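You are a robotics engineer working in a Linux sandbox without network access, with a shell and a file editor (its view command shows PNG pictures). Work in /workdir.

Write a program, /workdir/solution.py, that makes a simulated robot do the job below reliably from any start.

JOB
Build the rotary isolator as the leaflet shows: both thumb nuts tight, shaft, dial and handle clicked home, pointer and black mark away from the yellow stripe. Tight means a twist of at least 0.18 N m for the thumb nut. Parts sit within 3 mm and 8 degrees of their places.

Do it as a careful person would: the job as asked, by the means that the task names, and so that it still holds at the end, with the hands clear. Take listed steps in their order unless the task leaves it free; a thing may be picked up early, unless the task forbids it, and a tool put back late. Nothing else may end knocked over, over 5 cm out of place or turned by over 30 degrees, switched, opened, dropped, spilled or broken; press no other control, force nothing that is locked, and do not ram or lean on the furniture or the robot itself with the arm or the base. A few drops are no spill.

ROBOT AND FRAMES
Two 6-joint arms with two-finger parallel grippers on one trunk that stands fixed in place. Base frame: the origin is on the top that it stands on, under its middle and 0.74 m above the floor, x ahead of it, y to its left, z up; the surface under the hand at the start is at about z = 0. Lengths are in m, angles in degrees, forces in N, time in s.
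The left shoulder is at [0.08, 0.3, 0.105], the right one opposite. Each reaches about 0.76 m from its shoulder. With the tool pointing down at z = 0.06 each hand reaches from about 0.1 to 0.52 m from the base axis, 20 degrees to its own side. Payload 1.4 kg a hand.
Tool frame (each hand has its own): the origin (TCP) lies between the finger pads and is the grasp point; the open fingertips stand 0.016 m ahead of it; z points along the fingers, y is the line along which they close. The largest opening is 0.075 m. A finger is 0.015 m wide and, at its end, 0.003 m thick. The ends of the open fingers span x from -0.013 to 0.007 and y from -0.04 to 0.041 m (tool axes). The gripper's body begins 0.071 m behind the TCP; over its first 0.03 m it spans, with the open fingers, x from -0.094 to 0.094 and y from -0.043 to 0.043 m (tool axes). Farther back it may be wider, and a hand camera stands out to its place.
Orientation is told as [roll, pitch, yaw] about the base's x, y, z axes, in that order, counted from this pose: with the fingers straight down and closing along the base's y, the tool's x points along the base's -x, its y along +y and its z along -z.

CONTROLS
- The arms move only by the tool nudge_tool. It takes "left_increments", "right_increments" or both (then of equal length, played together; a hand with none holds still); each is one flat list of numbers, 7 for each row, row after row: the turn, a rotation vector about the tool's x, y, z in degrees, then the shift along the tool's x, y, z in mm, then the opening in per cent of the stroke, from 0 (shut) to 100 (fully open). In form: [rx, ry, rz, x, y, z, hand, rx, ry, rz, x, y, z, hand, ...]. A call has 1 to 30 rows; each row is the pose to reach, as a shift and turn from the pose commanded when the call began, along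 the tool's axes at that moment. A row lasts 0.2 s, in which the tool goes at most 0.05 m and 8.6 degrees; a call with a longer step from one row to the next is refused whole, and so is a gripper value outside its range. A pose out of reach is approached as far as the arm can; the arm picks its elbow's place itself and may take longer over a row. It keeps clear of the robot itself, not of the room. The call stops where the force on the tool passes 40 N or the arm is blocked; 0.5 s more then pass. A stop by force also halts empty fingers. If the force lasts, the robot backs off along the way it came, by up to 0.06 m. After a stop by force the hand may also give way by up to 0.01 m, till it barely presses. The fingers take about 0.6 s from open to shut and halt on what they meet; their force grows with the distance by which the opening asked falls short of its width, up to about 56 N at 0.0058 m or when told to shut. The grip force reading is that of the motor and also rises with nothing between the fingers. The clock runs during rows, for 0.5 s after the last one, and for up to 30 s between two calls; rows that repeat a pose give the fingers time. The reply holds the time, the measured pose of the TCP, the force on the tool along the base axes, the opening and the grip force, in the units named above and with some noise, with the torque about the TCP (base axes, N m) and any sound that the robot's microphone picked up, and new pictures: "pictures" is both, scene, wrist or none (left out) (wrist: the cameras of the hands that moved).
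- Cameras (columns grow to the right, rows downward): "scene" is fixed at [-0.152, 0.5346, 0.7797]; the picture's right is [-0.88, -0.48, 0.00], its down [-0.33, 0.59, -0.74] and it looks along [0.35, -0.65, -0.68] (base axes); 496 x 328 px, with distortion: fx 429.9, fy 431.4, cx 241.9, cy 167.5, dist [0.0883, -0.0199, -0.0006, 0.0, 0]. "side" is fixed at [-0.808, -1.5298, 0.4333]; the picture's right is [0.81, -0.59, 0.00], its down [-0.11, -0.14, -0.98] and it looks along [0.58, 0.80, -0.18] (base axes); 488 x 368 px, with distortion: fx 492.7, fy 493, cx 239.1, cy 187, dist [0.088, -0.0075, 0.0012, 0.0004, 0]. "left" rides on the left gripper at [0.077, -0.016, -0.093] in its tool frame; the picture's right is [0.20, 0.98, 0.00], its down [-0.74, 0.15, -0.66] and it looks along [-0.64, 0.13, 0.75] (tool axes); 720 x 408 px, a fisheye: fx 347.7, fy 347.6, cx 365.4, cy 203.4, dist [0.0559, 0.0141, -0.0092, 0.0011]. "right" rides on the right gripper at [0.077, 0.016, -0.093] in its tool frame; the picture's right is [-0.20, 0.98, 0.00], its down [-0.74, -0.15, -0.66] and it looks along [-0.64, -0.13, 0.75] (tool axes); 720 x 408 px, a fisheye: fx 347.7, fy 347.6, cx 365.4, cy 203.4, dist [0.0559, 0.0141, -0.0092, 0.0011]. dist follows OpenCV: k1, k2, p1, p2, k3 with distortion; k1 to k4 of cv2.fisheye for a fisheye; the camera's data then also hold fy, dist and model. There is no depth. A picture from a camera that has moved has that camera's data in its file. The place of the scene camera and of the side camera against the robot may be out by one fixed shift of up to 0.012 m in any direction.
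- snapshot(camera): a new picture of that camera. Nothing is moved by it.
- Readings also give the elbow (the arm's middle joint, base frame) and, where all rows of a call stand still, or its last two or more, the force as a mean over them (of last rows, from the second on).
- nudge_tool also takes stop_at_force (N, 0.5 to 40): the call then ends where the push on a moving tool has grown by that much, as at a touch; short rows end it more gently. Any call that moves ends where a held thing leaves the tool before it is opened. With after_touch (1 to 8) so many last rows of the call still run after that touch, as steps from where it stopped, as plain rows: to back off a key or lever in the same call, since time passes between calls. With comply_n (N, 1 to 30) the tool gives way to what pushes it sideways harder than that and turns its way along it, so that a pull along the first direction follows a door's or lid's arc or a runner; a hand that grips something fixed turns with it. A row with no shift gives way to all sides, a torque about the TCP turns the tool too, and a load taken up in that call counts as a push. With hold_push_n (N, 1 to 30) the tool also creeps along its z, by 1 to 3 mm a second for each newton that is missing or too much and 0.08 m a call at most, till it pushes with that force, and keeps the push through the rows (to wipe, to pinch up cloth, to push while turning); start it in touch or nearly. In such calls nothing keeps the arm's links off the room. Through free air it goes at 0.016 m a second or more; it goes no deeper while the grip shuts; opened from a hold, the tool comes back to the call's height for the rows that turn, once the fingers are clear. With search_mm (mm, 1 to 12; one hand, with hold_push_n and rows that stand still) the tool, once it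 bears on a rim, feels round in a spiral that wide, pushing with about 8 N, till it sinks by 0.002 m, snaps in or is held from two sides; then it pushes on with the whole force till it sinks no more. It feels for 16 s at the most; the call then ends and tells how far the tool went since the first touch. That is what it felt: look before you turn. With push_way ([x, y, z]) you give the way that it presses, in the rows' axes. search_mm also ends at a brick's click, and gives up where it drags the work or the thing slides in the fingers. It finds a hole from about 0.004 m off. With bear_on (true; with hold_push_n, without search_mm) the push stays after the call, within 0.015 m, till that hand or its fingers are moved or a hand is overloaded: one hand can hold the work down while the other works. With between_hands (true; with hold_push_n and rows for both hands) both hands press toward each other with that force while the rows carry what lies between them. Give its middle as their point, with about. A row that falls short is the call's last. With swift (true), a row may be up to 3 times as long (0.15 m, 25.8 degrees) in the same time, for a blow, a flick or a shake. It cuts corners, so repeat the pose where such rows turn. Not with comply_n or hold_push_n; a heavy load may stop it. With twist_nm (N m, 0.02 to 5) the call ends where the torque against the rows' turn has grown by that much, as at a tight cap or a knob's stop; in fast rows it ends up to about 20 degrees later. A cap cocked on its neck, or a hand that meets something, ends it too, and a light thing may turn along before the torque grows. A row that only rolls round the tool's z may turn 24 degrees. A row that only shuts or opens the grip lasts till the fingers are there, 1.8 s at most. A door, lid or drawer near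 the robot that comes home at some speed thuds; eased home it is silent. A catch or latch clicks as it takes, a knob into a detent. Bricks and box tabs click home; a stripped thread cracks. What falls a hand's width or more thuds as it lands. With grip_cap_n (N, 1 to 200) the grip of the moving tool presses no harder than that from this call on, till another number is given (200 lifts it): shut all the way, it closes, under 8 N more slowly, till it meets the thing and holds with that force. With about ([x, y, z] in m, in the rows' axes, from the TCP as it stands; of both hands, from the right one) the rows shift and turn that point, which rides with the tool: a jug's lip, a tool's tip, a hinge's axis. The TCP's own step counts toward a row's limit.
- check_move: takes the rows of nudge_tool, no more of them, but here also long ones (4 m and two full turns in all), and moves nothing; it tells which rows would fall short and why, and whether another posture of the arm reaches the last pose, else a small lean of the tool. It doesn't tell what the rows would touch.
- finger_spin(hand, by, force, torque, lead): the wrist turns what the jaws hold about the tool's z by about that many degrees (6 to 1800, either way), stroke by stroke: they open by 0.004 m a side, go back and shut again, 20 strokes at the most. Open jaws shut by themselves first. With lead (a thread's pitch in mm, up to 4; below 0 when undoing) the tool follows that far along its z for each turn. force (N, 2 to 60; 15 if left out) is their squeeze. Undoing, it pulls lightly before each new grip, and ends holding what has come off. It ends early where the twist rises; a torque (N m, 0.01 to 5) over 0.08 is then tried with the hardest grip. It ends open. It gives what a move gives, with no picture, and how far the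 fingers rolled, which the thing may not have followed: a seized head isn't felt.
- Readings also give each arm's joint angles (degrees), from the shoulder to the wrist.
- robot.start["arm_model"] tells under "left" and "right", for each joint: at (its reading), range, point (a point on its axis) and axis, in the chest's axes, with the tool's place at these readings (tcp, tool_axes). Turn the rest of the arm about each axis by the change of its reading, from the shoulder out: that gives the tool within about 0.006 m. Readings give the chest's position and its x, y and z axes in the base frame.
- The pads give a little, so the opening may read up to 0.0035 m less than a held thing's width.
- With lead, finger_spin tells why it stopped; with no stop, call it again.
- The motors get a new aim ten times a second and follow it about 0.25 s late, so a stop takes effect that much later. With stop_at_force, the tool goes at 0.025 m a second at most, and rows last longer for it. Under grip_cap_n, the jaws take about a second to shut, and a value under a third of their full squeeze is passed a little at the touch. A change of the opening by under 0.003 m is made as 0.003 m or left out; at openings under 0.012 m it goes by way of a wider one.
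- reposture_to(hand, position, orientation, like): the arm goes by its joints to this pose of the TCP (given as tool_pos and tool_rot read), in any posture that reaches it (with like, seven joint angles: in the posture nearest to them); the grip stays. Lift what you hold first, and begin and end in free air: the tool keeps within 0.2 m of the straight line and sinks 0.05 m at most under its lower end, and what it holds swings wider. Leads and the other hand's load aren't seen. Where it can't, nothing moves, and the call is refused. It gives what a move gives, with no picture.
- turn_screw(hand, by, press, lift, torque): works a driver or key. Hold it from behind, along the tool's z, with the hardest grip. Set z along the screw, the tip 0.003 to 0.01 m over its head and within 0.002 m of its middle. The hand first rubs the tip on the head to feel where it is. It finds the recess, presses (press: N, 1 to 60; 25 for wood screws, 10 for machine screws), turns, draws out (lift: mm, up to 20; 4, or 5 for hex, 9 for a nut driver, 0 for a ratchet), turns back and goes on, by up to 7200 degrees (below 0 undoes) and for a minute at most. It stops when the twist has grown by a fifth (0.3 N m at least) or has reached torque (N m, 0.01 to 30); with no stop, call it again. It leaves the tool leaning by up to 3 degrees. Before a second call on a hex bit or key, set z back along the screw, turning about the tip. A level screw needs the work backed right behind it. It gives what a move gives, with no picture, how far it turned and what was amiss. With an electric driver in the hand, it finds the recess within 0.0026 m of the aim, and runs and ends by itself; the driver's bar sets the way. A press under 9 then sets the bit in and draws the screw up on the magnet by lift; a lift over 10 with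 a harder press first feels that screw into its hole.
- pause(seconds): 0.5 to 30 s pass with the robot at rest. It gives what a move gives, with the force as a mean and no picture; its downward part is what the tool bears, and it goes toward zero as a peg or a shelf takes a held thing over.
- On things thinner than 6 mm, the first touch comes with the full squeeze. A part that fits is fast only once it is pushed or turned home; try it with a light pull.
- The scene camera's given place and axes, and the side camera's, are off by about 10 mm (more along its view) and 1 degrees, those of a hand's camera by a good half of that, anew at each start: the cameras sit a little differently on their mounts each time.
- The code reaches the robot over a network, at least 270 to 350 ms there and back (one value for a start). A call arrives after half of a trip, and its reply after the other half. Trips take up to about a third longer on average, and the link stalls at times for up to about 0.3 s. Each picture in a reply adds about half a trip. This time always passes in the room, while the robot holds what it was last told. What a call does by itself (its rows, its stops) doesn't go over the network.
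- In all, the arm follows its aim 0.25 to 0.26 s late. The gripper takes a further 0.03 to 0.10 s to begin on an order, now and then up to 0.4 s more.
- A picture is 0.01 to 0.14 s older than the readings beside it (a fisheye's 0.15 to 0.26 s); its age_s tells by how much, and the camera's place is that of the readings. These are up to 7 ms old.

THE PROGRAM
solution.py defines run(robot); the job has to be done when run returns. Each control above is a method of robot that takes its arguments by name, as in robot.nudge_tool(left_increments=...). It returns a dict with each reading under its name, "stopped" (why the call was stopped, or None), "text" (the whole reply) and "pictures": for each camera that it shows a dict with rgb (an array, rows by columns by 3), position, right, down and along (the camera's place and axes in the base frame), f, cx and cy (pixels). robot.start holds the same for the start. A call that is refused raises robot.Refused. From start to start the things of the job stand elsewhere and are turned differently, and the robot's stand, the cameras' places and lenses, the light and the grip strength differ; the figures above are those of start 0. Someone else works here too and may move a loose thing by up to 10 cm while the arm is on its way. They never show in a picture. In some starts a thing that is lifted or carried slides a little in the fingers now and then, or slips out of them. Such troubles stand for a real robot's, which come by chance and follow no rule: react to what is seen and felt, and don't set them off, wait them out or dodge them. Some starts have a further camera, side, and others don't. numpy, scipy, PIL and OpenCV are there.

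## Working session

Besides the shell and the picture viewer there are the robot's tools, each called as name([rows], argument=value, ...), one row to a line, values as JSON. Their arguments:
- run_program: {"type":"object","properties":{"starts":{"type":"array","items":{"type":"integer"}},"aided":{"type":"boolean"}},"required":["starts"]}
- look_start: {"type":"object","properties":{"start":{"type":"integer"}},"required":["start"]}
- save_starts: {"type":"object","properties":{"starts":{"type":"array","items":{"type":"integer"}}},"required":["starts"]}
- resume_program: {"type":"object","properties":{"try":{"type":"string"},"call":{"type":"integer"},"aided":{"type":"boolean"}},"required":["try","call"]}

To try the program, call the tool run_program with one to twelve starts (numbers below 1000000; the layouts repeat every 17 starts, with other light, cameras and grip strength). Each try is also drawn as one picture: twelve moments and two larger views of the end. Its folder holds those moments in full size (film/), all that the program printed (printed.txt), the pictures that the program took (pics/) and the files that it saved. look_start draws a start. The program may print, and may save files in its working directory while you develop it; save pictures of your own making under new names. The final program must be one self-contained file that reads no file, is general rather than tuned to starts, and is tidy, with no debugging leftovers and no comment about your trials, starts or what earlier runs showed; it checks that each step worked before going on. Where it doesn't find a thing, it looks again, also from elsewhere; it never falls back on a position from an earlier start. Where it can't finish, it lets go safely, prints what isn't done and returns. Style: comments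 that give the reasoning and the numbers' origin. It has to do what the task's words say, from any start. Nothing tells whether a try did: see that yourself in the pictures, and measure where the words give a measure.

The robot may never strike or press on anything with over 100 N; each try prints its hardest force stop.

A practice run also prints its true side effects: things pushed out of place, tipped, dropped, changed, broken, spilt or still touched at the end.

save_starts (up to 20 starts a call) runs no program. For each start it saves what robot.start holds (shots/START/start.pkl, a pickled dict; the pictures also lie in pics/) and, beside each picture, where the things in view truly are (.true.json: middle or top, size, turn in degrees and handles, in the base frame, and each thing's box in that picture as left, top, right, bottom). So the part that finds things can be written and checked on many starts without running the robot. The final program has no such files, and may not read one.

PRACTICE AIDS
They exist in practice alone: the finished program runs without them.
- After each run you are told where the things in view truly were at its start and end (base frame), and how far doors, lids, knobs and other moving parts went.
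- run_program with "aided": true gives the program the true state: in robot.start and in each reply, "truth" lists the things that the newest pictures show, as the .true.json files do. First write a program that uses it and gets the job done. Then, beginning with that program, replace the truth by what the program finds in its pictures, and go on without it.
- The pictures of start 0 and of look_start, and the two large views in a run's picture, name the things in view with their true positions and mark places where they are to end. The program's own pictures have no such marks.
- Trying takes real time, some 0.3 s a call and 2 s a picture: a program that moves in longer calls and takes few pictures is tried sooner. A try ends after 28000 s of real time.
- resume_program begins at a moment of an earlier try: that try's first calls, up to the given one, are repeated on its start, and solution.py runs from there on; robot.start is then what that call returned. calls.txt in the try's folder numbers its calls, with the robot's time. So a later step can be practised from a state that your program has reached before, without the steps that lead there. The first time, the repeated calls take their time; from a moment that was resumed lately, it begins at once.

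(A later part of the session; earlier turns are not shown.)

```bash
cd /workdir/dev; sed -n 76,412p src/e_world.py
```

```text
def upright_spread(at, mm, degrees):
    """Covariance of a pose whose spreads are told along the world's axes."""
    axes = np.kron(np.eye(2), at[:3, :3].T)
    return axes @ np.diag(spreads(mm, degrees) ** 2) @ axes.T


def match(sight, expected, covariance, start=None):
    """Fit a shape whose pose is only roughly known.  Its outline is first slid over the picture,
    at each size and turn that the covariance allows and that would move it by some pixels."""
    start = expected if start is None else start
    points, pixels, _ = sight.outline(start)
    root = np.linalg.cholesky(covariance)
    moves = np.stack([sight.rates(start, points, pixels, way) @ root for way in np.eye(2)])
    drift = moves.mean(1, keepdims=True)
    _, warps, ways = np.linalg.svd((moves - drift).reshape(-1, 6) / len(pixels) ** 0.5, full_matrices=False)
    counts = np.minimum(warps[:3] // 1.2, (4, 2, 1))
    reach = 3 + 3 * norm(drift).max()
    tries = []
    for amounts in itertools.product(*(np.arange(-n, n + 1) * 2.4 / (n + 0.5) for n in counts)):
        view = start @ twist(root @ (np.array(amounts) @ ways[:3]))
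        was, now = (place(v, sight.shape.points[sight.edges]).mean(0) for v in (start, view))
        tries.append(sight.slide(pose(at=was * norm(now) / norm(was) - now) @ view, reach))
    tries.sort(key=lambda t: -t[0])
    return max((Fit(sight, view, expected, 2 * covariance) for _, view in tries[:2]), key=lambda f: f.merit)


PARTS = ["base", "shaft", "brown deck", "black deck", "grey deck", "end plate", "dial", "handle",
         "cam", "cam", "cam", "bridge", "bridge", "bridge", "nut", "nut"]
# By how much a part may be turned about its upright axis and still be the same.
PERIOD = {"shaft": np.pi, "cam": np.pi, "bridge": np.pi, "end plate": np.pi, "nut": np.pi / 6}
# Turns that leave a part's outline the same, so that only its marks tell them apart.
LIKE_TURNS = {"base": 2, "brown deck": 2, "black deck": 2, "grey deck": 2, "handle": 2, "dial": 4}
# What a search goes by: a part's main paint, the height of that paint and its narrow width.
PAINT = {"base": ("blue", 6, 90), "shaft": ("white", 5, 20), "brown deck": ("brown", 10, 56),
         "black deck": ("black", 10, 56), "grey deck": ("grey", 10, 56), "end plate": ("white", 6, 56),
         "dial": ("orange", 24, 56), "handle": ("red", 15, 38), "cam": ("white", 8, 19),
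         "bridge": ("copper", 6, 10), "nut": ("black", 9, 26)}
GOOD_FIT = 0.55                                 # true fits have a merit of 0.6 to 0.95

CELL = 3.0                                      # the chart of the table
CHART = np.stack(np.meshgrid(np.arange(-200, 800, CELL), np.arange(-850, 700, CELL), [0.0]), -1)[:, :, 0]
FINGER_OUTLINE_OPENING = 70.0


class World:
    """What the hand cameras have found out about the things, the table and the arms."""

    def __init__(self, robot):
        self.arms = [Arm(robot, "right"), Arm(robot, "left")]
        self.things = [Thing(kind, SHAPES[kind]) for kind in PARTS]
        self.base, self.leaflet = self.things[0], None
        self.belief, self.glimpses, self.fences = Belief(), [], np.zeros((0, 3))
        self.table = np.zeros(CHART.shape[:2], bool)
        for arm in self.arms:
            # Readings are 2 to 6 degrees and some millimetres off, the camera 6 mm and half a degree.
            self.belief.add(arm, "errors", np.r_[[2.5 * DEG] * 6, 0.004, 0.004, 0.012, 0.012, spreads(8, 1.2)])
            self.belief.add(arm, "mount", spreads((4.5, 4.5, 7), 0.45))
            self.belief.add(arm, "rest", spreads(*self.REST))
        for thing in self.things:
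            self.belief.add(thing, "pose", spreads(1, 1))

    REST = (1.1, 0.32)                          # mm and degrees that the error model leaves over

    def put(self, thing, parent, at, mm, degrees):
        """Give a thing a new parent and pose, known this well along the parent's axes."""
        thing.parent, thing.pose, thing.misses = parent, at, 0
        self.belief.loosen(thing, "pose", upright_spread(at, mm, degrees), keep=0)

    def found(self):
        return [t for t in self.things if t.pose is not None and not (t.parent is self.base and self.base.pose is None)]

    def missing(self):
        return [t for t in self.things if t.pose is None]

    # ---- following known things

    def expect(self, arm, thing):
        """A thing's pose in the arm's camera, and how that depends on the filter's values."""
        in_hand = thing.pose if thing.parent is arm else invert(arm.tool) @ thing.world
        view = invert(arm.mount) @ in_hand
        parts = {(thing, "pose"): np.eye(6), (arm, "mount"): -adjoint(invert(view))}
        if thing.parent is not arm:
            parts[arm, "rest"] = -adjoint(invert(in_hand))
            parts[arm, "errors"] = parts[arm, "rest"] @ arm.sensitivity()
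        if thing.parent is self.base:
            parts[self.base, "pose"] = adjoint(invert(thing.pose))
        return view, self.belief.rates(parts)

    def cover(self, arm, but=None, grow=0.4):
        """A test of which points of the camera's frame the fingers or other things hide."""
        camera = arm.tool @ arm.mount
        others = [(t.shape, invert(t.world) @ camera) for t in self.found() if t is not but] + [(FIXTURES, camera)]
        if self.leaflet is not None:
            others.append((LEAFLET, invert(self.leaflet) @ camera))

        def hidden(points):
            out = fingers_hide(arm.mount[:3, 3], place(arm.mount, points), arm.opening, 1.0)
            rays = points / norm(points)[:, None]
            for shape, into in others:
                middle = (shape.middle - into[:3, 3]) @ into[:3, :3]
                near = np.flatnonzero(~out & (middle @ middle - (rays @ middle) ** 2 < (shape.radius + 2) ** 2))
                if len(near):
                    # Ending the sight lines short keeps things that only touch from hiding each other.
                    ends = points[near] - 4 * grow * rays[near]
                    out[near] = shape.hides(into[:3, 3], place(into, ends), grow)
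            return out
        return hidden

    def take_in(self, arm, data):
        """Use a new picture: let the arm's leftover error fade with the way moved, learn the
        camera's mount from the fingers, and correct every known thing in view."""
        picture = Picture(data)
        kept = np.exp(-norm(arm.q - arm.q_looked) / 0.8) * 0.99
        bent = GIVE * max(norm(arm.force - arm.force_looked) - 5, 0)
        arm.rest, arm.q_looked, arm.force_looked = twist(untwist(arm.rest) * kept), arm.q, arm.force
        self.belief.loosen(arm, "rest", np.diag(spreads(bent, bent / 3) ** 2))
        self.belief.loosen(arm, "rest", np.diag(spreads(*self.REST) ** 2) * (1 - kept ** 2), kept)
        if arm.finger_fits < 2 and arm.opening > FINGER_OUTLINE_OPENING:
            self.find_mount(arm, picture)
        if arm.held is not None:
            self.allow_for_slide(arm, picture)
        self.fits = {}
        for thing in sorted(self.found(), key=lambda t: (t.parent is not arm, -t.shape.radius)):
            if thing.parent is arm or not isinstance(thing.parent, Arm):
                self.follow(arm, picture, thing)
        arm.sure_looks += any(thing is not arm.held for thing in self.fits)
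        return picture

    def find_mount(self, arm, picture):
        view = invert(arm.mount)
        rates = self.belief.rates({(arm, "mount"): -adjoint(arm.mount)})
        sight = Sight(picture, FingerOutline(arm.opening), view, lambda p: np.zeros(len(p), bool))
        fit = match(sight, view, self.belief.spread_of(rates))
        self.log("fingers", arm.side, fit)
        if fit.edge_merit > 0.5:
            self.belief.correct(rates, fit.offset, fit.noise)
            arm.finger_fits += 1

    def measure(self, arm, picture, thing):
        """Fit a thing about where the picture should show it.  Returns the fit and whether a bad
        one would tell that the thing is gone; no fit if too little of the thing is in view."""
        view, rates = self.expect(arm, thing)
        middle = place(view, thing.shape.middle[None])[0]
        if norm(middle) > 520 or middle[2] < 0:
            return None, False
        sight = Sight(picture, thing.shape, view, self.cover(arm, thing))
        if len(sight.edges) < 25 or sight.share < (0.2 if thing.parent or thing is self.base else 0.55):
            return None, False
        doubt = self.belief.spread_of(rates) + np.diag(spreads(0.2, 0.3) ** 2)
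        return match(sight, view, doubt), sight.share > 0.6 and np.trace(doubt[:3, :3]) < 12 ** 2

    def follow(self, arm, picture, thing):
        fit, telling = self.measure(arm, picture, thing)
        if fit is None:
            return
        turn = self.better_turn(thing, fit)
        if turn:
            thing.pose = thing.pose @ shift(yaw=turn)
            self.belief.turn(thing, "pose", shift(yaw=turn))
        view, rates = self.expect(arm, thing)
        if turn:
            fit = Fit(fit.sight, fit.view @ shift(yaw=turn), view, 2 * self.belief.spread_of(rates))
        surprise = self.belief.surprise(rates, fit.offset, fit.noise) if fit.merit else np.inf
        self.log(thing.kind, arm.side, fit, surprise, fit.sight.share if fit.merit else 0)
        # Parts in the fingers or on the base lie in shadow, where edges and marks are fainter.
        good = fit.grade > GOOD_FIT and fit.edge_merit > 0.4 if thing.parent else fit.merit > GOOD_FIT + 0.06 and fit.edge_merit > 0.45
        if good and surprise < 45:
            self.belief.correct(rates, fit.offset, fit.noise)
            self.fits[thing], thing.misses, thing.grade = fit, 0, fit.grade
            thing.seen += 1
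        elif telling or thing is arm.held:
            thing.misses += 1

    def allow_for_slide(self, arm, picture):
        """A held part that fits worse than before may have slid down between the pads and
        swivelled.  If it fits clearly better so, it is expected there from now on."""
        thing, was, misses = arm.held, arm.held.pose, arm.held.misses

        def state(bonus=0.0):
            fit = self.measure(arm, picture, thing)[0]
            return bonus + (fit.grade if fit else 0), thing.pose, self.belief.covariance.copy()

        states = [state(bonus=0.05)]
        if states[0][0] < max(thing.grade - 0.04, GOOD_FIT + 0.07):
            for slide in np.arange(0, min(thing.shape.top, 45), 9):
                self.put(thing, arm, pose(at=-slide * arm.tool[2, :3] * [1, 0, 1]) @ was, (3, 0.5, 3.5), (1.5, 8, 3))
                states.append(state())
            self.log("slides", None, None, [s[0] for s in states])
        (_, thing.pose, self.belief.covariance), thing.misses = max(states, key=lambda s: s[0]), misses

    @staticmethod
    def better_turn(thing, fit):
        """The turn of a loose part, if any, at which its marks fit clearly better."""
        count = LIKE_TURNS.get(thing.kind, 1)
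        if thing.parent is not None or count == 1 or fit.edge_merit < 0.45:
            return 0
        merits = []
        for k in range(count):
            view = fit.view @ shift(yaw=k * 2 * np.pi / count)
            sight = Sight(fit.sight.picture, thing.shape, view, fit.sight.hidden)
            edges, _, marks = sight.merits(view, np.zeros((1, 2), int))
            merits.append(edges[0] + marks[0] if sight.shows_marks else np.nan)
        if np.isnan(merits[0]) or np.nanmax(merits) < merits[0] + 0.2:
            return 0
        return np.nanargmax(merits) * 2 * np.pi / count

    def refind(self, arm, picture, thing, mm, degrees):
        """Try a thing that a picture did not confirm once more, as if it had shifted this far."""
        if thing not in self.fits:
            before = self.belief.covariance.copy()
            self.belief.loosen(thing, "pose", np.diag(spreads(mm, degrees) ** 2))
            self.follow(arm, picture, thing)
            if thing not in self.fits:
                self.belief.covariance = before
        return thing in self.fits

    # ---- finding things

    def charted(self, arm, camera, z=0.0):
        """Pixels of the chart's cells at this height, and which of them the camera has in view."""
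        points = place(invert(camera), CHART + [0, 0, z])
        pixels, reach = arm.lens.project(points), norm(points)
        return pixels, arm.lens.shows(pixels) & (reach < 650) & (camera[2, 3] > 0.42 * reach)

    def finger_mask(self, arm):
        mask = np.zeros(arm.lens.size[::-1], np.uint8)
        for corners, side in itertools.product(FINGER.corner_sets, (1, -1)):
            points = place(invert(arm.mount), (corners + [0, arm.opening / 2, 0]) * [1, side, 1])
            cv2.fillConvexPoly(mask, cv2.convexHull(arm.lens.project(points).astype(np.int32)), 1)
        return cv2.dilate(mask, np.ones((13, 13)))

    def leads(self, arm, picture, kind):
        """Places on the table where a patch of the kind's paint lies, ringed by bare table."""
        paint, height, width = PAINT[kind]
        pixels, shown = self.charted(arm, arm.tool @ arm.mount, height)
        shown &= sample(self.finger_mask(arm), pixels, cv2.INTER_NEAREST) == 0
        likeness = picture.likeness(paint)
        if kind == "base":
            likeness = np.maximum(likeness, 0.6 * picture.likeness("black"))
        patch = cv2.GaussianBlur(sample(likeness.astype(np.float32), pixels) * shown, (0, 0), 0.33 * width / CELL)
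        bare = np.where(shown, sample(picture.table.astype(np.float32), pixels), np.float32(0.5))
        size = np.ptp(SHAPES[kind].corners[:, :2], axis=0).max() / CELL
        ring = cv2.GaussianBlur(bare, (0, 0), size)
        merit = patch * np.minimum(ring / 0.55, 1) ** 2
        shown &= norm(CHART - (arm.tool @ arm.mount)[:3, 3]) < 520
        rows, columns = np.nonzero((merit == cv2.dilate(merit, np.ones((int(size), int(size))))) & (merit > 0.2) & shown)
        spots = CHART[rows, columns][np.argsort(-merit[rows, columns])]
        return spots[self.vacant(spots)][:6]

    def vacant(self, spots):
        """Which spots on the table nothing known stands on."""
        known = [(t.shape, t.world) for t in self.found() if not isinstance(t.parent, Arm)] + [(LEAFLET, self.leaflet)]
        return np.all([np.ones(len(spots))] + [shape.distance(place(invert(at), spots + 3 * UP)) > 6
                                               for shape, at in known if at is not None], axis=0)

    @staticmethod
    def credit(fit):
        """How likely a fit is a part, above 1 for a true one.  Bare table has to show round its
        outline, as it doesn't round a piece of another part or a drawing on the leaflet."""
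        if fit.edge_merit < 0.5 or fit.body_merit < 0.42:
            return 0.0
        picture, back = fit.sight.picture, invert(fit.view)
        _, pixels, normals = fit.sight.outline(fit.view)
        beside = np.vstack([pixels + 3.5 * normals, pixels - 3.5 * normals])
        beside = beside[~fit.sight.shape.hides(back[:3, 3], place(back, 2000 * picture.lens.rays(beside)))]
        bare = sample(picture.table.astype(np.float32), beside[None]).mean() if len(beside) else 0.0
        return fit.merit + 0.5 * min(bare, 0.85) - 0.25 * max(0.9 - fit.sight.share, 0)

    def try_at(self, arm, picture, thing, spot):
        """Best fit of a thing standing about at the spot, at any turn; returns fit and pose."""
        into, hidden = invert(arm.tool @ arm.mount), self.cover(arm, thing)
        period, step = PERIOD.get(thing.kind, 2 * np.pi), 12 * DEG if thing.shape.radius > 35 else 15 * DEG
        reach = (6 + 0.3 * thing.shape.radius) * arm.lens.focal[0] / norm(place(into, spot[None])[0])
        tries = []
        for yaw in np.arange(0, period - 1e-6, step):
            at = shift(*spot[:2], yaw=yaw)
            sight = Sight(picture, thing.shape, into @ at, hidden, most=200)
            if sight.share > 0.6 and len(sight.edges) > 20:
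                tries.append((*sight.slide(into @ at, reach), at))
        results = []
        for merit, view, at in sorted(tries, key=lambda t: -t[0])[:3]:
            if merit > 0.3:
                foot = (invert(into) @ view)[:3, 3]
                at[:2, 3] = (foot - (foot - invert(into)[:3, 3]) * foot[2] / (foot[2] - invert(into)[2, 3]))[:2]
                self.put(thing, None, at, (4, 4, 0.15), (0.1, 0.1, 7))
                view, rates = self.expect(arm, thing)
                sight = Sight(picture, thing.shape, view, hidden)
                if len(sight.edges) > 20:
                    # The lead came from this very picture, so only size and tilt are in doubt.
                    sure = self.belief.spread_of(rates)
                    across = np.c_[np.cross(view[:3, :3].T @ view[:3, 3] / norm(view[:3, 3]), np.eye(3)), np.zeros((3, 3))]
                    sure -= sure @ across.T @ np.linalg.solve(across @ sure @ across.T + 16 * np.eye(3), across @ sure)
                    results.append((match(sight, view, sure), at))
        thing.pose = None
        return max(results, key=lambda r: r[0].merit, default=(None, None))

    def search(self, arm, picture):
        """Look in a picture for the things that are missing.  Where several kinds would fit one
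        spot, the likeliest takes it."""
        finds = []
        for kind, thing in {t.kind: t for t in self.missing()}.items():
            for spot in self.leads(arm, picture, kind):
                fit, at = self.try_at(arm, picture, thing, spot)
                if fit is not None:
                    # What is built onto the base hides some of it.
                    allowance = 0.15 * any(t.parent is thing for t in self.things)
                    finds.append((self.credit(fit) + allowance, kind, fit, at))
                    self.log("new " + kind, arm.side, fit, finds[-1][0], spot=spot)
        for credit, kind, fit, at in sorted(finds, key=lambda find: -find[0]):
            thing = next((t for t in self.missing() if t.kind == kind), None)
            if credit > 1 and thing is not None and self.vacant(at[None, :3, 3])[0]:
                self.put(thing, None, at, (60, 60, 0.15), (0.1, 0.1, 30))
                view, rates = self.expect(arm, thing)
                self.belief.correct(rates, untwist(invert(view) @ fit.expected @ twist(fit.offset)), fit.noise)
                self.fits[thing], thing.seen, thing.sought = fit, 1, False
                if norm(thing.pose[:3, 3] - thing.last) > 15:
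                    thing.tried = []

    def glimpse(self, arm, picture, anew=True):
        """Chart a picture's bare table; while the calibration is young, all earlier ones anew."""
        clear = self.finger_mask(arm) == 0
        self.glimpses.append((arm, arm.q, (clear * (1 + picture.table)).astype(np.uint8)))
        if anew:
            self.table, self.viewed = np.zeros((2,) + CHART.shape[:2], bool)
        for arm, q, mask in self.glimpses[0 if anew else -1:]:
            pixels, shown = self.charted(arm, arm.tool_at(q) @ invert(arm.rest) @ arm.mount)
            state = sample(mask, pixels, cv2.INTER_NEAREST) * shown
            self.viewed |= state > 0
            self.table |= cv2.morphologyEx((state == 2).astype(np.uint8), cv2.MORPH_OPEN, np.ones((9, 9))) > 0
        # The table is convex.  Beyond its edges walls and cupboards may rise, so the edges are
        # fences, except those behind the robot.  The arms have room where they stand, seen or not.
        stands = [oval(width, sides=8) + at[:2] for a in self.arms for at, width in ((a.shoulder, 300), (a.home_tool[:3, 3], 120))]
        hull = ConvexHull(np.vstack([CHART[self.table][:, :2]] + stands))
        self.fences = hull.equations[hull.equations[:, 0] > -0.35]
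        self.on_table = (CHART[::2, ::2, :2] @ hull.equations[:, :2].T + hull.equations[:, 2]).max(2) < -15
```

```bash
cd /workdir/dev; grep -nE "^(STEP|TROUBLE|CHECKPOINT|fitted|slot|move|CALL|fetch|shut)" ../runs/039_start48/dev.txt | cut -c1-120 | awk '/CHECKPOINT 3/{f=1} f' | grep -v "slot.* 3\.[89]\|slot.* 4\.[0-2]" | head -36; grep -n -B12 -m1 "^slot" ../runs/039_start48/dev.txt | grep -v settle | cut -c1-120;  grep -n -B9 -m1 "^slot" ../runs/039_start61/dev.txt | grep -v settle | cut -c1-120
```

```text
511:CHECKPOINT 3 146
512:STEP  bridge 0
513:fetch  bridge ((0.0, 90, 30, 0, 0, 0), np.float64(2.7))
540:shut  34.8 50.3
585:CALL 166 347.3 stopped in row 7 (right hand): the force on the tool changed by as much as was asked; the commanded p
600:slot  [ 0.79  0.15  3.7  -0.8  -0.19  0.18]
621:CALL 176 362.8 stopped in row 6 (right hand): the force on the tool changed by as much as was asked; the commanded p
723:CALL 205 405.9 stopped in row 6 (right hand): the force on the tool changed by as much as was asked; the commanded p
736:slot  [ 0.98  0.46  3.77 -0.31 -0.38  0.21]
754:CALL 213 418.4 stopped in row 6 (right hand): the force on the tool changed by as much as was asked; the commanded p
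767:slot  [ 0.88  0.42  3.72 -0.34 -0.46  0.43]
768:TROUBLE  the bridge does not go into its slot
769:STEP  bridge 1
822:CALL 234 478.1 stopped in row 7 (right hand): the force on the tool changed by as much as was asked; the commanded p
837:slot  [ 0.86  0.34  3.63 -0.76  0.04  0.04]
858:CALL 244 493.7 stopped in row 6 (right hand): the force on the tool changed by as much as was asked; the commanded p
871:slot  [-0.28  0.3   3.68 -0.11  0.13  0.24]
890:CALL 252 506.2 stopped in row 6 (right hand): the force on the tool changed by as much as was asked; the commanded p
903:slot  [-0.5   0.45  3.65 -0.19  0.25  0.39]
953:CALL 269 532.5 stopped in row 6 (right hand): the force on the tool changed by as much as was asked; the commanded p
966:slot  [1.28 0.42 3.65 0.21 0.22 0.48]
985:CALL 277 545.3 stopped in row 7 (right hand): the force on the tool changed by as much as was asked; the commanded p
1000:slot  [ 0.21  0.24  3.52 -0.5  -0.12  0.17]
1001:TROUBLE  the bridge does not go into its slot
1002:STEP  bridge 2
1056:CALL 301 607.9 stopped in row 6 (right hand): the force on the tool changed by as much as was asked; the commanded 
1071:slot  [ 1.04  0.33  3.59 -0.34 -0.31  0.31]
1092:CALL 311 623.4 stopped in row 5 (right hand): the force on the tool changed by as much as was asked; the commanded 
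1105:slot  [0.05 0.28 3.63 0.34 0.02 0.19]
1138:slot  [ 1.04  0.48  3.61 -0.4  -0.11  0.16]
1156:CALL 328 649.4 stopped in row 5 (right hand): the force on the tool changed by as much as was asked; the commanded 
1169:slot  [-0.38  0.38  3.7   0.13  0.2   0.47]
1204:slot  [ 1.22  0.22  3.54 -0.61 -0.03  0.08]
1226:CALL 348 679.6 stopped in row 5 (right hand): the force on the tool changed by as much as was asked; the commanded 
1239:slot  [-0.24  0.52  3.7   0.12 -0.02  0.21]
1240:TROUBLE  the bridge does not go into its slot
588-sink  [ 0.28 -0.5   3.68] [-5.  -1.1 12.4] None
589-held  [   8.28   -0.36   18.25 -107.68 -108.09   33.58]
590-PIC 44 call 168
591-  bridge         r m=0.81 e=0.67 b=0.96 k=0.94 n=112 r=130 1.06 0.85
592-  base           r m=0.73 e=0.61 b=0.92 k=0.73 n=135 r=159 3.52 0.52
593-  brown deck     r m=0.69 e=0.54 b=0.75 k=0.94 n=297 r=152 7.31 0.64
594-  grey deck      r m=0.51 e=0.52 b=0.55 k=0.44 n=234 r=407 2.5 0.63
595-  shaft          r m=0.74 e=0.67 b=0.89 k=0.71 n=116 r=154 4.77 0.52
596-  dial           r m=0.73 e=0.75 b=0.78 k=0.63 n=248 r=226 5.79 1.0
597-  nut            r m=0.54 e=0.61 b=0.51 k=0.41 n=124 r=338 1.68 0.93
598-  cam            r m=0.70 e=0.61 b=0.86 k=0.69 n=56 r=150 5.65 0.37
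599-held  [   8.22   -0.36   18.26 -107.74 -108.15   33.59]
600:slot  [ 0.79  0.15  3.7  -0.8  -0.19  0.18]
651-  bridge         r m=0.70 e=0.85 b=0.35 k=0.84 n=98 r=138 3.96 0.74
652-  base           r m=0.78 e=0.70 b=0.89 k=0.84 n=263 r=163 2.49 0.54
653-  brown deck     r m=0.74 e=0.74 b=0.86 k=0.56 n=260 r=148 12.99 0.61
654-  grey deck      r m=0.78 e=0.74 b=0.90 k=0.70 n=419 r=250 5.4 0.89
655-  shaft          r m=0.57 e=0.50 b=0.70 k=0.56 n=130 r=153 2.08 0.68
656-  dial           r m=0.91 e=0.89 b=0.97 k=0.90 n=212 r=199 3.03 1.0
657-  cam            r m=0.90 e=0.88 b=0.98 k=0.85 n=100 r=144 4.08 0.74
658-  cam            r m=0.77 e=0.87 b=0.72 k=0.60 n=150 r=245 8.88 1.0
659-held  [ -4.53  -0.26  15.8  107.55 108.49  32.55]
660:slot  [-0.64  0.1   6.49 -2.93 -0.18 -0.11]
```

```bash
cd /workdir/dev; sed -n '/^class Sight/,$p' src/d_picture.py
```

```text
class Sight:
    """What a picture should show of a shape that stands at `view` in the camera's frame.
    `hidden` tells which points of that frame other things cover."""

    def __init__(self, picture, shape, view, hidden, most=500):
        self.picture, self.shape, self.view, self.hidden = picture, shape, view, hidden
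        eye = invert(view)[:3, 3]
        edges, skin = shape.edges_seen_from(eye), shape.skin_seen_from(eye)
        skin = skin[shape.skin_colours[skin] != "steel"]        # steel mirrors what is round it
        edges = edges[::len(edges) // most + 1]
        skin = skin[shape.marked[skin] | (np.arange(len(skin)) % (2 * len(skin) // most + 1) == 0)]
        points = place(view, np.vstack([shape.points[edges], shape.skin[skin]]))
        clear = picture.lens.shows(picture.lens.project(points))
        clear[clear] = ~hidden(points[clear])
        self.edges, self.skin = edges[clear[:len(edges)]], skin[clear[len(edges):]]
        self.share, self.shows_marks = len(self.edges) / max(len(edges), 1), shape.marked[self.skin].sum() > 3

    def outline(self, view):
        """Edge points in the camera's frame, their pixels and the edges' normals there."""
        points = place(view, self.shape.points[self.edges])
        pixels = self.picture.lens.project(points)
        way = self.picture.lens.project(points + 0.1 * self.shape.ways[self.edges] @ view[:3, :3].T) - pixels
        return points, pixels, way[:, ::-1] * [1, -1] / (norm(way)[:, None] + 1e-9)

    def merits(self, view, shifts):
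        """Agreement of edges, of the body's colour and of the marks, for each shift in pixels."""
        picture, shape, limit = self.picture, self.shape, self.picture.lens.size - 1
        _, pixels, normals = self.outline(view)
        ways = (np.arctan2(normals[:, 1], normals[:, 0]) * EDGE_WAYS / np.pi).round().astype(int) % EDGE_WAYS
        edges = picture.look_up(ways, pixels.clip(0, limit), shifts)
        pixels = picture.lens.project(place(view, shape.skin[self.skin])).clip(0, limit)
        colours, marked = shape.skin_colours[self.skin], shape.marked[self.skin]
        body = picture.look_up(colours[~marked], pixels[~marked], shifts) if (~marked).sum() > 3 else edges + 0.1
        marks = picture.look_up(colours[marked], pixels[marked], shifts) if self.shows_marks else 0.8 * body
        return edges, body, marks

    def slide(self, view, reach):
        """The best of the views shifted across the picture by up to `reach` pixels, with its merit."""
        best, reach = np.zeros(2, int), min(int(reach), PAD - 5)
        for span, step in ((reach, 3), (2, 1)) if reach > 6 else ((reach, 1),):
            line = np.arange(-(span // step), span // step + 1) * step
            shifts = best + np.stack(np.meshgrid(line, line), -1).reshape(-1, 2)
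            edges, body, marks = self.merits(view, shifts)
            merit = 0.5 * edges + 0.35 * body + 0.15 * marks
            best = shifts[merit.argmax()]
        middle = self.outline(view)[1].mean(0)
        a, b = self.picture.lens.rays([middle, middle + best])
        moved = pose(at=(b - a) * norm(place(view, self.shape.points[self.edges]).mean(0))) @ view
        return merit.max(), moved

    def rates(self, view, points, pixels, directions):
        """Motion of the pixels along these directions for each part of a twist of the shape."""
        project = self.picture.lens.project
        pull = np.stack([((project(points + 0.01 * a) - pixels) * directions).sum(1) / 0.01 for a in view[:3, :3].T], 1)
        return np.c_[pull, np.cross(self.shape.points[self.edges], pull)]


class Fit:
    """A pose fitted to the edges of a picture, from `start`, drawn toward `expected` as the
    covariance says.  `offset` and `noise` are what the edges alone tell, against `expected`."""

    def __init__(self, sight, start, expected, covariance, reaches=(5, 4, 3, 2, 2)):
        view, stiffness = start, np.linalg.inv(covariance)
        self.merit = self.grade = self.edge_merit = self.body_merit = self.mark_merit = 0.0
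        for turn, reach in enumerate(reaches):
            if turn in (0, 3):
                sight = Sight(sight.picture, sight.shape, view, sight.hidden)
            if len(sight.edges) < 15:
                return
            points, pixels, normals = sight.outline(view)
            off, contrast = sight.picture.edges_near(pixels, normals, reach)
            rates, lone = sight.rates(view, points, pixels, normals), self.lone(pixels, normals)
            trust, scale = lone * contrast ** 2 / (contrast ** 2 + 50), max(0.35, reach / 5)
            offset, step = untwist(invert(expected) @ view), np.zeros(6)
            for _ in range(4):
                weight = trust / (1 + ((off - rates @ step) / scale) ** 2) / (2 * scale) ** 2
                information, pull = (rates.T * weight) @ rates, (rates.T * weight) @ off
                step = np.linalg.solve(information + stiffness, pull - stiffness @ offset)
            view = view @ twist(step)
        loose = np.linalg.inv(information + np.diag(spreads(100, 60) ** -2))
        self.view, self.sight, self.expected = view, sight, expected
        self.offset = offset + step + loose @ (pull - information @ step)
        # Errors along one edge go together, and the shapes are true to about 0.1 mm.
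        ray = view[:3, :3].T @ view[:3, 3]
        self.noise = 3 * loose + np.diag(spreads(0.08, 0.15) ** 2)
        self.noise[:3, :3] += np.outer(ray, ray) * 0.003 ** 2
        self.edge_merit = (trust * np.exp(-(off - rates @ step) ** 2)).sum() / max(lone.sum(), 1)
        _, self.body_merit, self.mark_merit = (m[0] for m in sight.merits(view, np.zeros((1, 2), int)))
        self.merit = 0.5 * self.edge_merit + 0.3 * self.body_merit + 0.2 * self.mark_merit
        self.grade = 0.6 * self.edge_merit + 0.4 * self.body_merit     # for parts in shadow, whose marks fade

    @staticmethod
    def lone(pixels, normals):
        """Edge points with no parallel edge so near that the two would blur into one."""
        a, b = cKDTree(pixels).query_pairs(4.0, output_type="ndarray").T
        apart = np.abs(((pixels[a] - pixels[b]) * normals[a]).sum(1))
        beside = np.abs(((pixels[a] - pixels[b]) * normals[b]).sum(1))
        close = (np.abs((normals[a] * normals[b]).sum(1)) > 0.95) & (np.minimum(apart, beside) > 0.7) & (apart < 2.3)
        out = np.ones(len(pixels), bool)
        out[a[close]] = out[b[close]] = False
        return out


class FingerOutline:
    """The edges of the open fingers that their own camera sees, as measured in pictures; they
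    stand in for a Shape, to find where the camera sits on the hand."""

    LINES = (((5.1, 0, 16), (5.6, 3, 17.2)), ((5.6, 3, 17.2), (5.8, 7.8, -11)), ((5.8, 7.8, -11), (6, 21.8, -45)),
             ((5.1, 0, 16), (6.3, 3.15, -50)), ((5.1, 0, 16), (-6.7, 0.3, 16)),
             ((-6.7, 0.3, 16), (-28.7, 1, -9)), ((-28.7, 1, -9), (-52.3, 2.8, -35)))

    def __init__(self, opening):
        lines = [(np.array(line) + [0, opening / 2 - 0.3, 0]) * [1, s, 1] for line in self.LINES for s in (1, -1)]
        rows = [(p, (b - a) / norm(b - a)) for a, b in lines for p in along(a, b, 2.0)]
        self.points, self.ways = map(np.array, zip(*rows))
        self.skin = np.array([(5.7, s * (opening / 2 + 3.5), z) for z in range(-30, 0, 3) for s in (1, -1)])
        self.skin_colours, self.marked = np.full(len(self.skin), "black"), np.zeros(len(self.skin), bool)

    def edges_seen_from(self, eye):
        return np.arange(len(self.points))

    def skin_seen_from(self, eye):
        return np.arange(len(self.skin))
```

```bash
cd /workdir/dev; awk '/^CHECKPOINT 4/{f=1} f&&/^(STEP|TROUBLE|CHECKPOINT|fitted|at |feel|move|CALL|fetch|shut|sink)/{print} /^CHECKPOINT 5/{exit}' ../runs/039_start48/dev.txt | cut -c1-150 | head -70; grep -B1 -m1 "^CHECKPOINT 4" ../runs/039_start48/dev.txt
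```

```text
CHECKPOINT 4 394
STEP  black deck 0
fetch  black deck ((37, 180, 10, 0, 0, 0), np.float64(2.1))
shut  55.5 50.1
at  [ 0.59 -0.54 83.46 -0.09  0.08 -0.98]
sink  [-1.23  0.48  1.9 ] [ 0.2 -0.3  0.9] None
sink  [-2.19  0.54  0.33] [ 0.7 -0.3  0.4] None
at  [-0.45 -2.24 68.66 -0.38 -0.28 -0.15]
at  [-0.45 -2.24 68.66 -0.38 -0.28 -0.15]
at  [-0.45 -2.24 68.66 -0.38 -0.28 -0.15]
sink  [-0.7   0.01  0.49] [-0.2 -0.9  5.6] None
at  [-0.06 -0.38 48.06 -0.09  0.11 -0.59]
at  [-0.06 -0.38 48.06 -0.09  0.11 -0.59]
at  [-0.06 -0.38 48.06 -0.09  0.11 -0.59]
CALL 428 853.2 stopped in row 6 (right hand): the force on the tool changed by as much as was asked; the commanded pose now lies on the row's line, as
sink  [-2.32  0.31 32.64] [-0.8  0.5 -1.8] stopped in row 6 (ri
CALL 429 854.9 stopped in row 4 (right hand): the force on the tool changed by as much as was asked; the commanded pose now lies on the row's line, as
sink  [-2.22  0.38 30.61] [-3.2  0.7 -4.1] stopped in row 4 (ri
CALL 430 856.8 stopped in row 5 (right hand): the force on the tool changed by as much as was asked; the commanded pose now lies on the row's line, as
sink  [-2.32  0.72 27.25] [-1.9 -1.  -1.7] stopped in row 5 (ri
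CALL 431 858.4 stopped in row 4 (right hand): the force on the tool changed by as much as was asked; the commanded pose now lies on the row's line, as
sink  [-1.78  0.35 26.21] [-2.3 -0.4 -1. ] stopped in row 4 (ri
CALL 432 860.5 stopped in row 6 (right hand): the force on the tool changed by as much as was asked; the commanded pose now lies on the row's line, as
sink  [-1.68  0.26 29.8 ] [-0.4  0.8  0.8] stopped in row 6 (ri
at  [-0.3  -1.37 29.99  0.01  0.31 -0.58]
TROUBLE  the black deck sticks on its way down
STEP  black deck 1
move  black deck right (0, 0, 0, 0, 0, 0) 1.94 [ 250. -436.] -47.55
sink  [-1.58  1.55  0.76] [-1.5  0.1  1.3] None
fetch  black deck ((37, 180, 0, 0, 0, 0), np.float64(3.0))
shut  55.5 50.2
at  [ 0.98  0.74 84.5  -0.09 -0.25 -0.82]
sink  [-1.12 -0.28  0.62] [ 0.  -1.6  0.3] None
at  [ 0.24 -1.11 69.18 -0.12  0.1  -0.09]
at  [ 0.24 -1.11 69.18 -0.12  0.1  -0.09]
at  [ 0.24 -1.11 69.18 -0.12  0.1  -0.09]
CALL 475 950.7 stopped in row 7 (right hand): the force on the tool changed by as much as was asked; the commanded pose now lies on the row's line, as
sink  [-0.58 -0.79  5.48] [-0.6 -2.7  2.9] stopped in row 7 (ri
at  [ 0.89 -0.66 52.81 -0.12 -0.26  0.03]
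feel  [3.3 0.2 5.2] the right tool went since the first touch: [-0.0022, -0.0015, -0.0003]
at  [ 2.5  -0.56 53.28  3.98  0.9  -1.6 ]
TROUBLE  the black deck does not go on
STEP  black deck 2
at  [ 0.32 -0.43 84.7   0.1  -0.4  -0.95]
sink  [0.97 0.08 1.  ] [-1.4 -0.5  1.5] None
at  [-0.05  0.74 69.48  0.04 -0.04  0.37]
at  [-0.05  0.74 69.48  0.04 -0.04  0.37]
at  [-0.05  0.74 69.48  0.04 -0.04  0.37]
sink  [-0.01  0.47  2.01] [-0.5 -2.6  6.1] None
at  [-0.58  0.1  49.74 -0.15  0.35 -0.25]
CALL 505 1051.6 stopped in row 2 (right hand): it sank and bears again, or is held from two sides; the commanded pose is now the measured one
feel  [ 3.  -1.6  3.2] the right tool went since the first touch: [0.0002, -0.0001, -0.0054] | stopped in row 2 (right hand): it sank and bears again,
at  [-0.59  0.28 49.49 -0.01  5.64 -0.63]
at  [-0.59  0.28 49.49 -0.01  5.64 -0.63]
CALL 507 1056.0 stopped in row 6 (right hand): the force on the tool changed by as much as was asked; the commanded pose now lies on the row's line, a
sink  [-0.71 -1.01 36.1 ] [-1.6 -3.1 -1.2] stopped in row 6 (ri
CALL 508 1057.6 stopped in row 4 (right hand): the force on the tool changed by as much as was asked; the commanded pose now lies on the row's line, a
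sink  [-0.6  -0.77 36.02] [-2.1 -3.9  0.4] stopped in row 4 (ri
CALL 509 1059.8 stopped in row 6 (right hand): the force on the tool changed by as much as was asked; the commanded pose now lies on the row's line, a
sink  [-0.6  -0.73 39.71] [-0.9 -1.9  3.6] stopped in row 6 (ri
at  [ 0.01 -0.24 41.36  0.52  2.66 -0.4 ]
TROUBLE  the black deck sticks on its way down
STEP  black deck 3
move  black deck right (0, 0, 0, 0, 0, 0) 1.98 [ 289. -484.] -142.39
sink  [1.07 0.52 2.  ] [-1.2 -0.2  8.7] None
fetch  black deck ((-37, 0, 0, 0, 0, 0), np.float64(0.9))
shut  55.5 49.9
at  [ 1.03 -3.48 83.62 -1.02 -0.4   0.19]
sink  [ 0.54 -0.23  0.43] [1.7 1.8 0.4] None
at  [ 0.25  0.63 68.94  0.2  -0.02  0.01]
fitted  True [ 0.07  0.31  0.06  0.5  -0.15 -0.  ] []
CHECKPOINT 4 394
```

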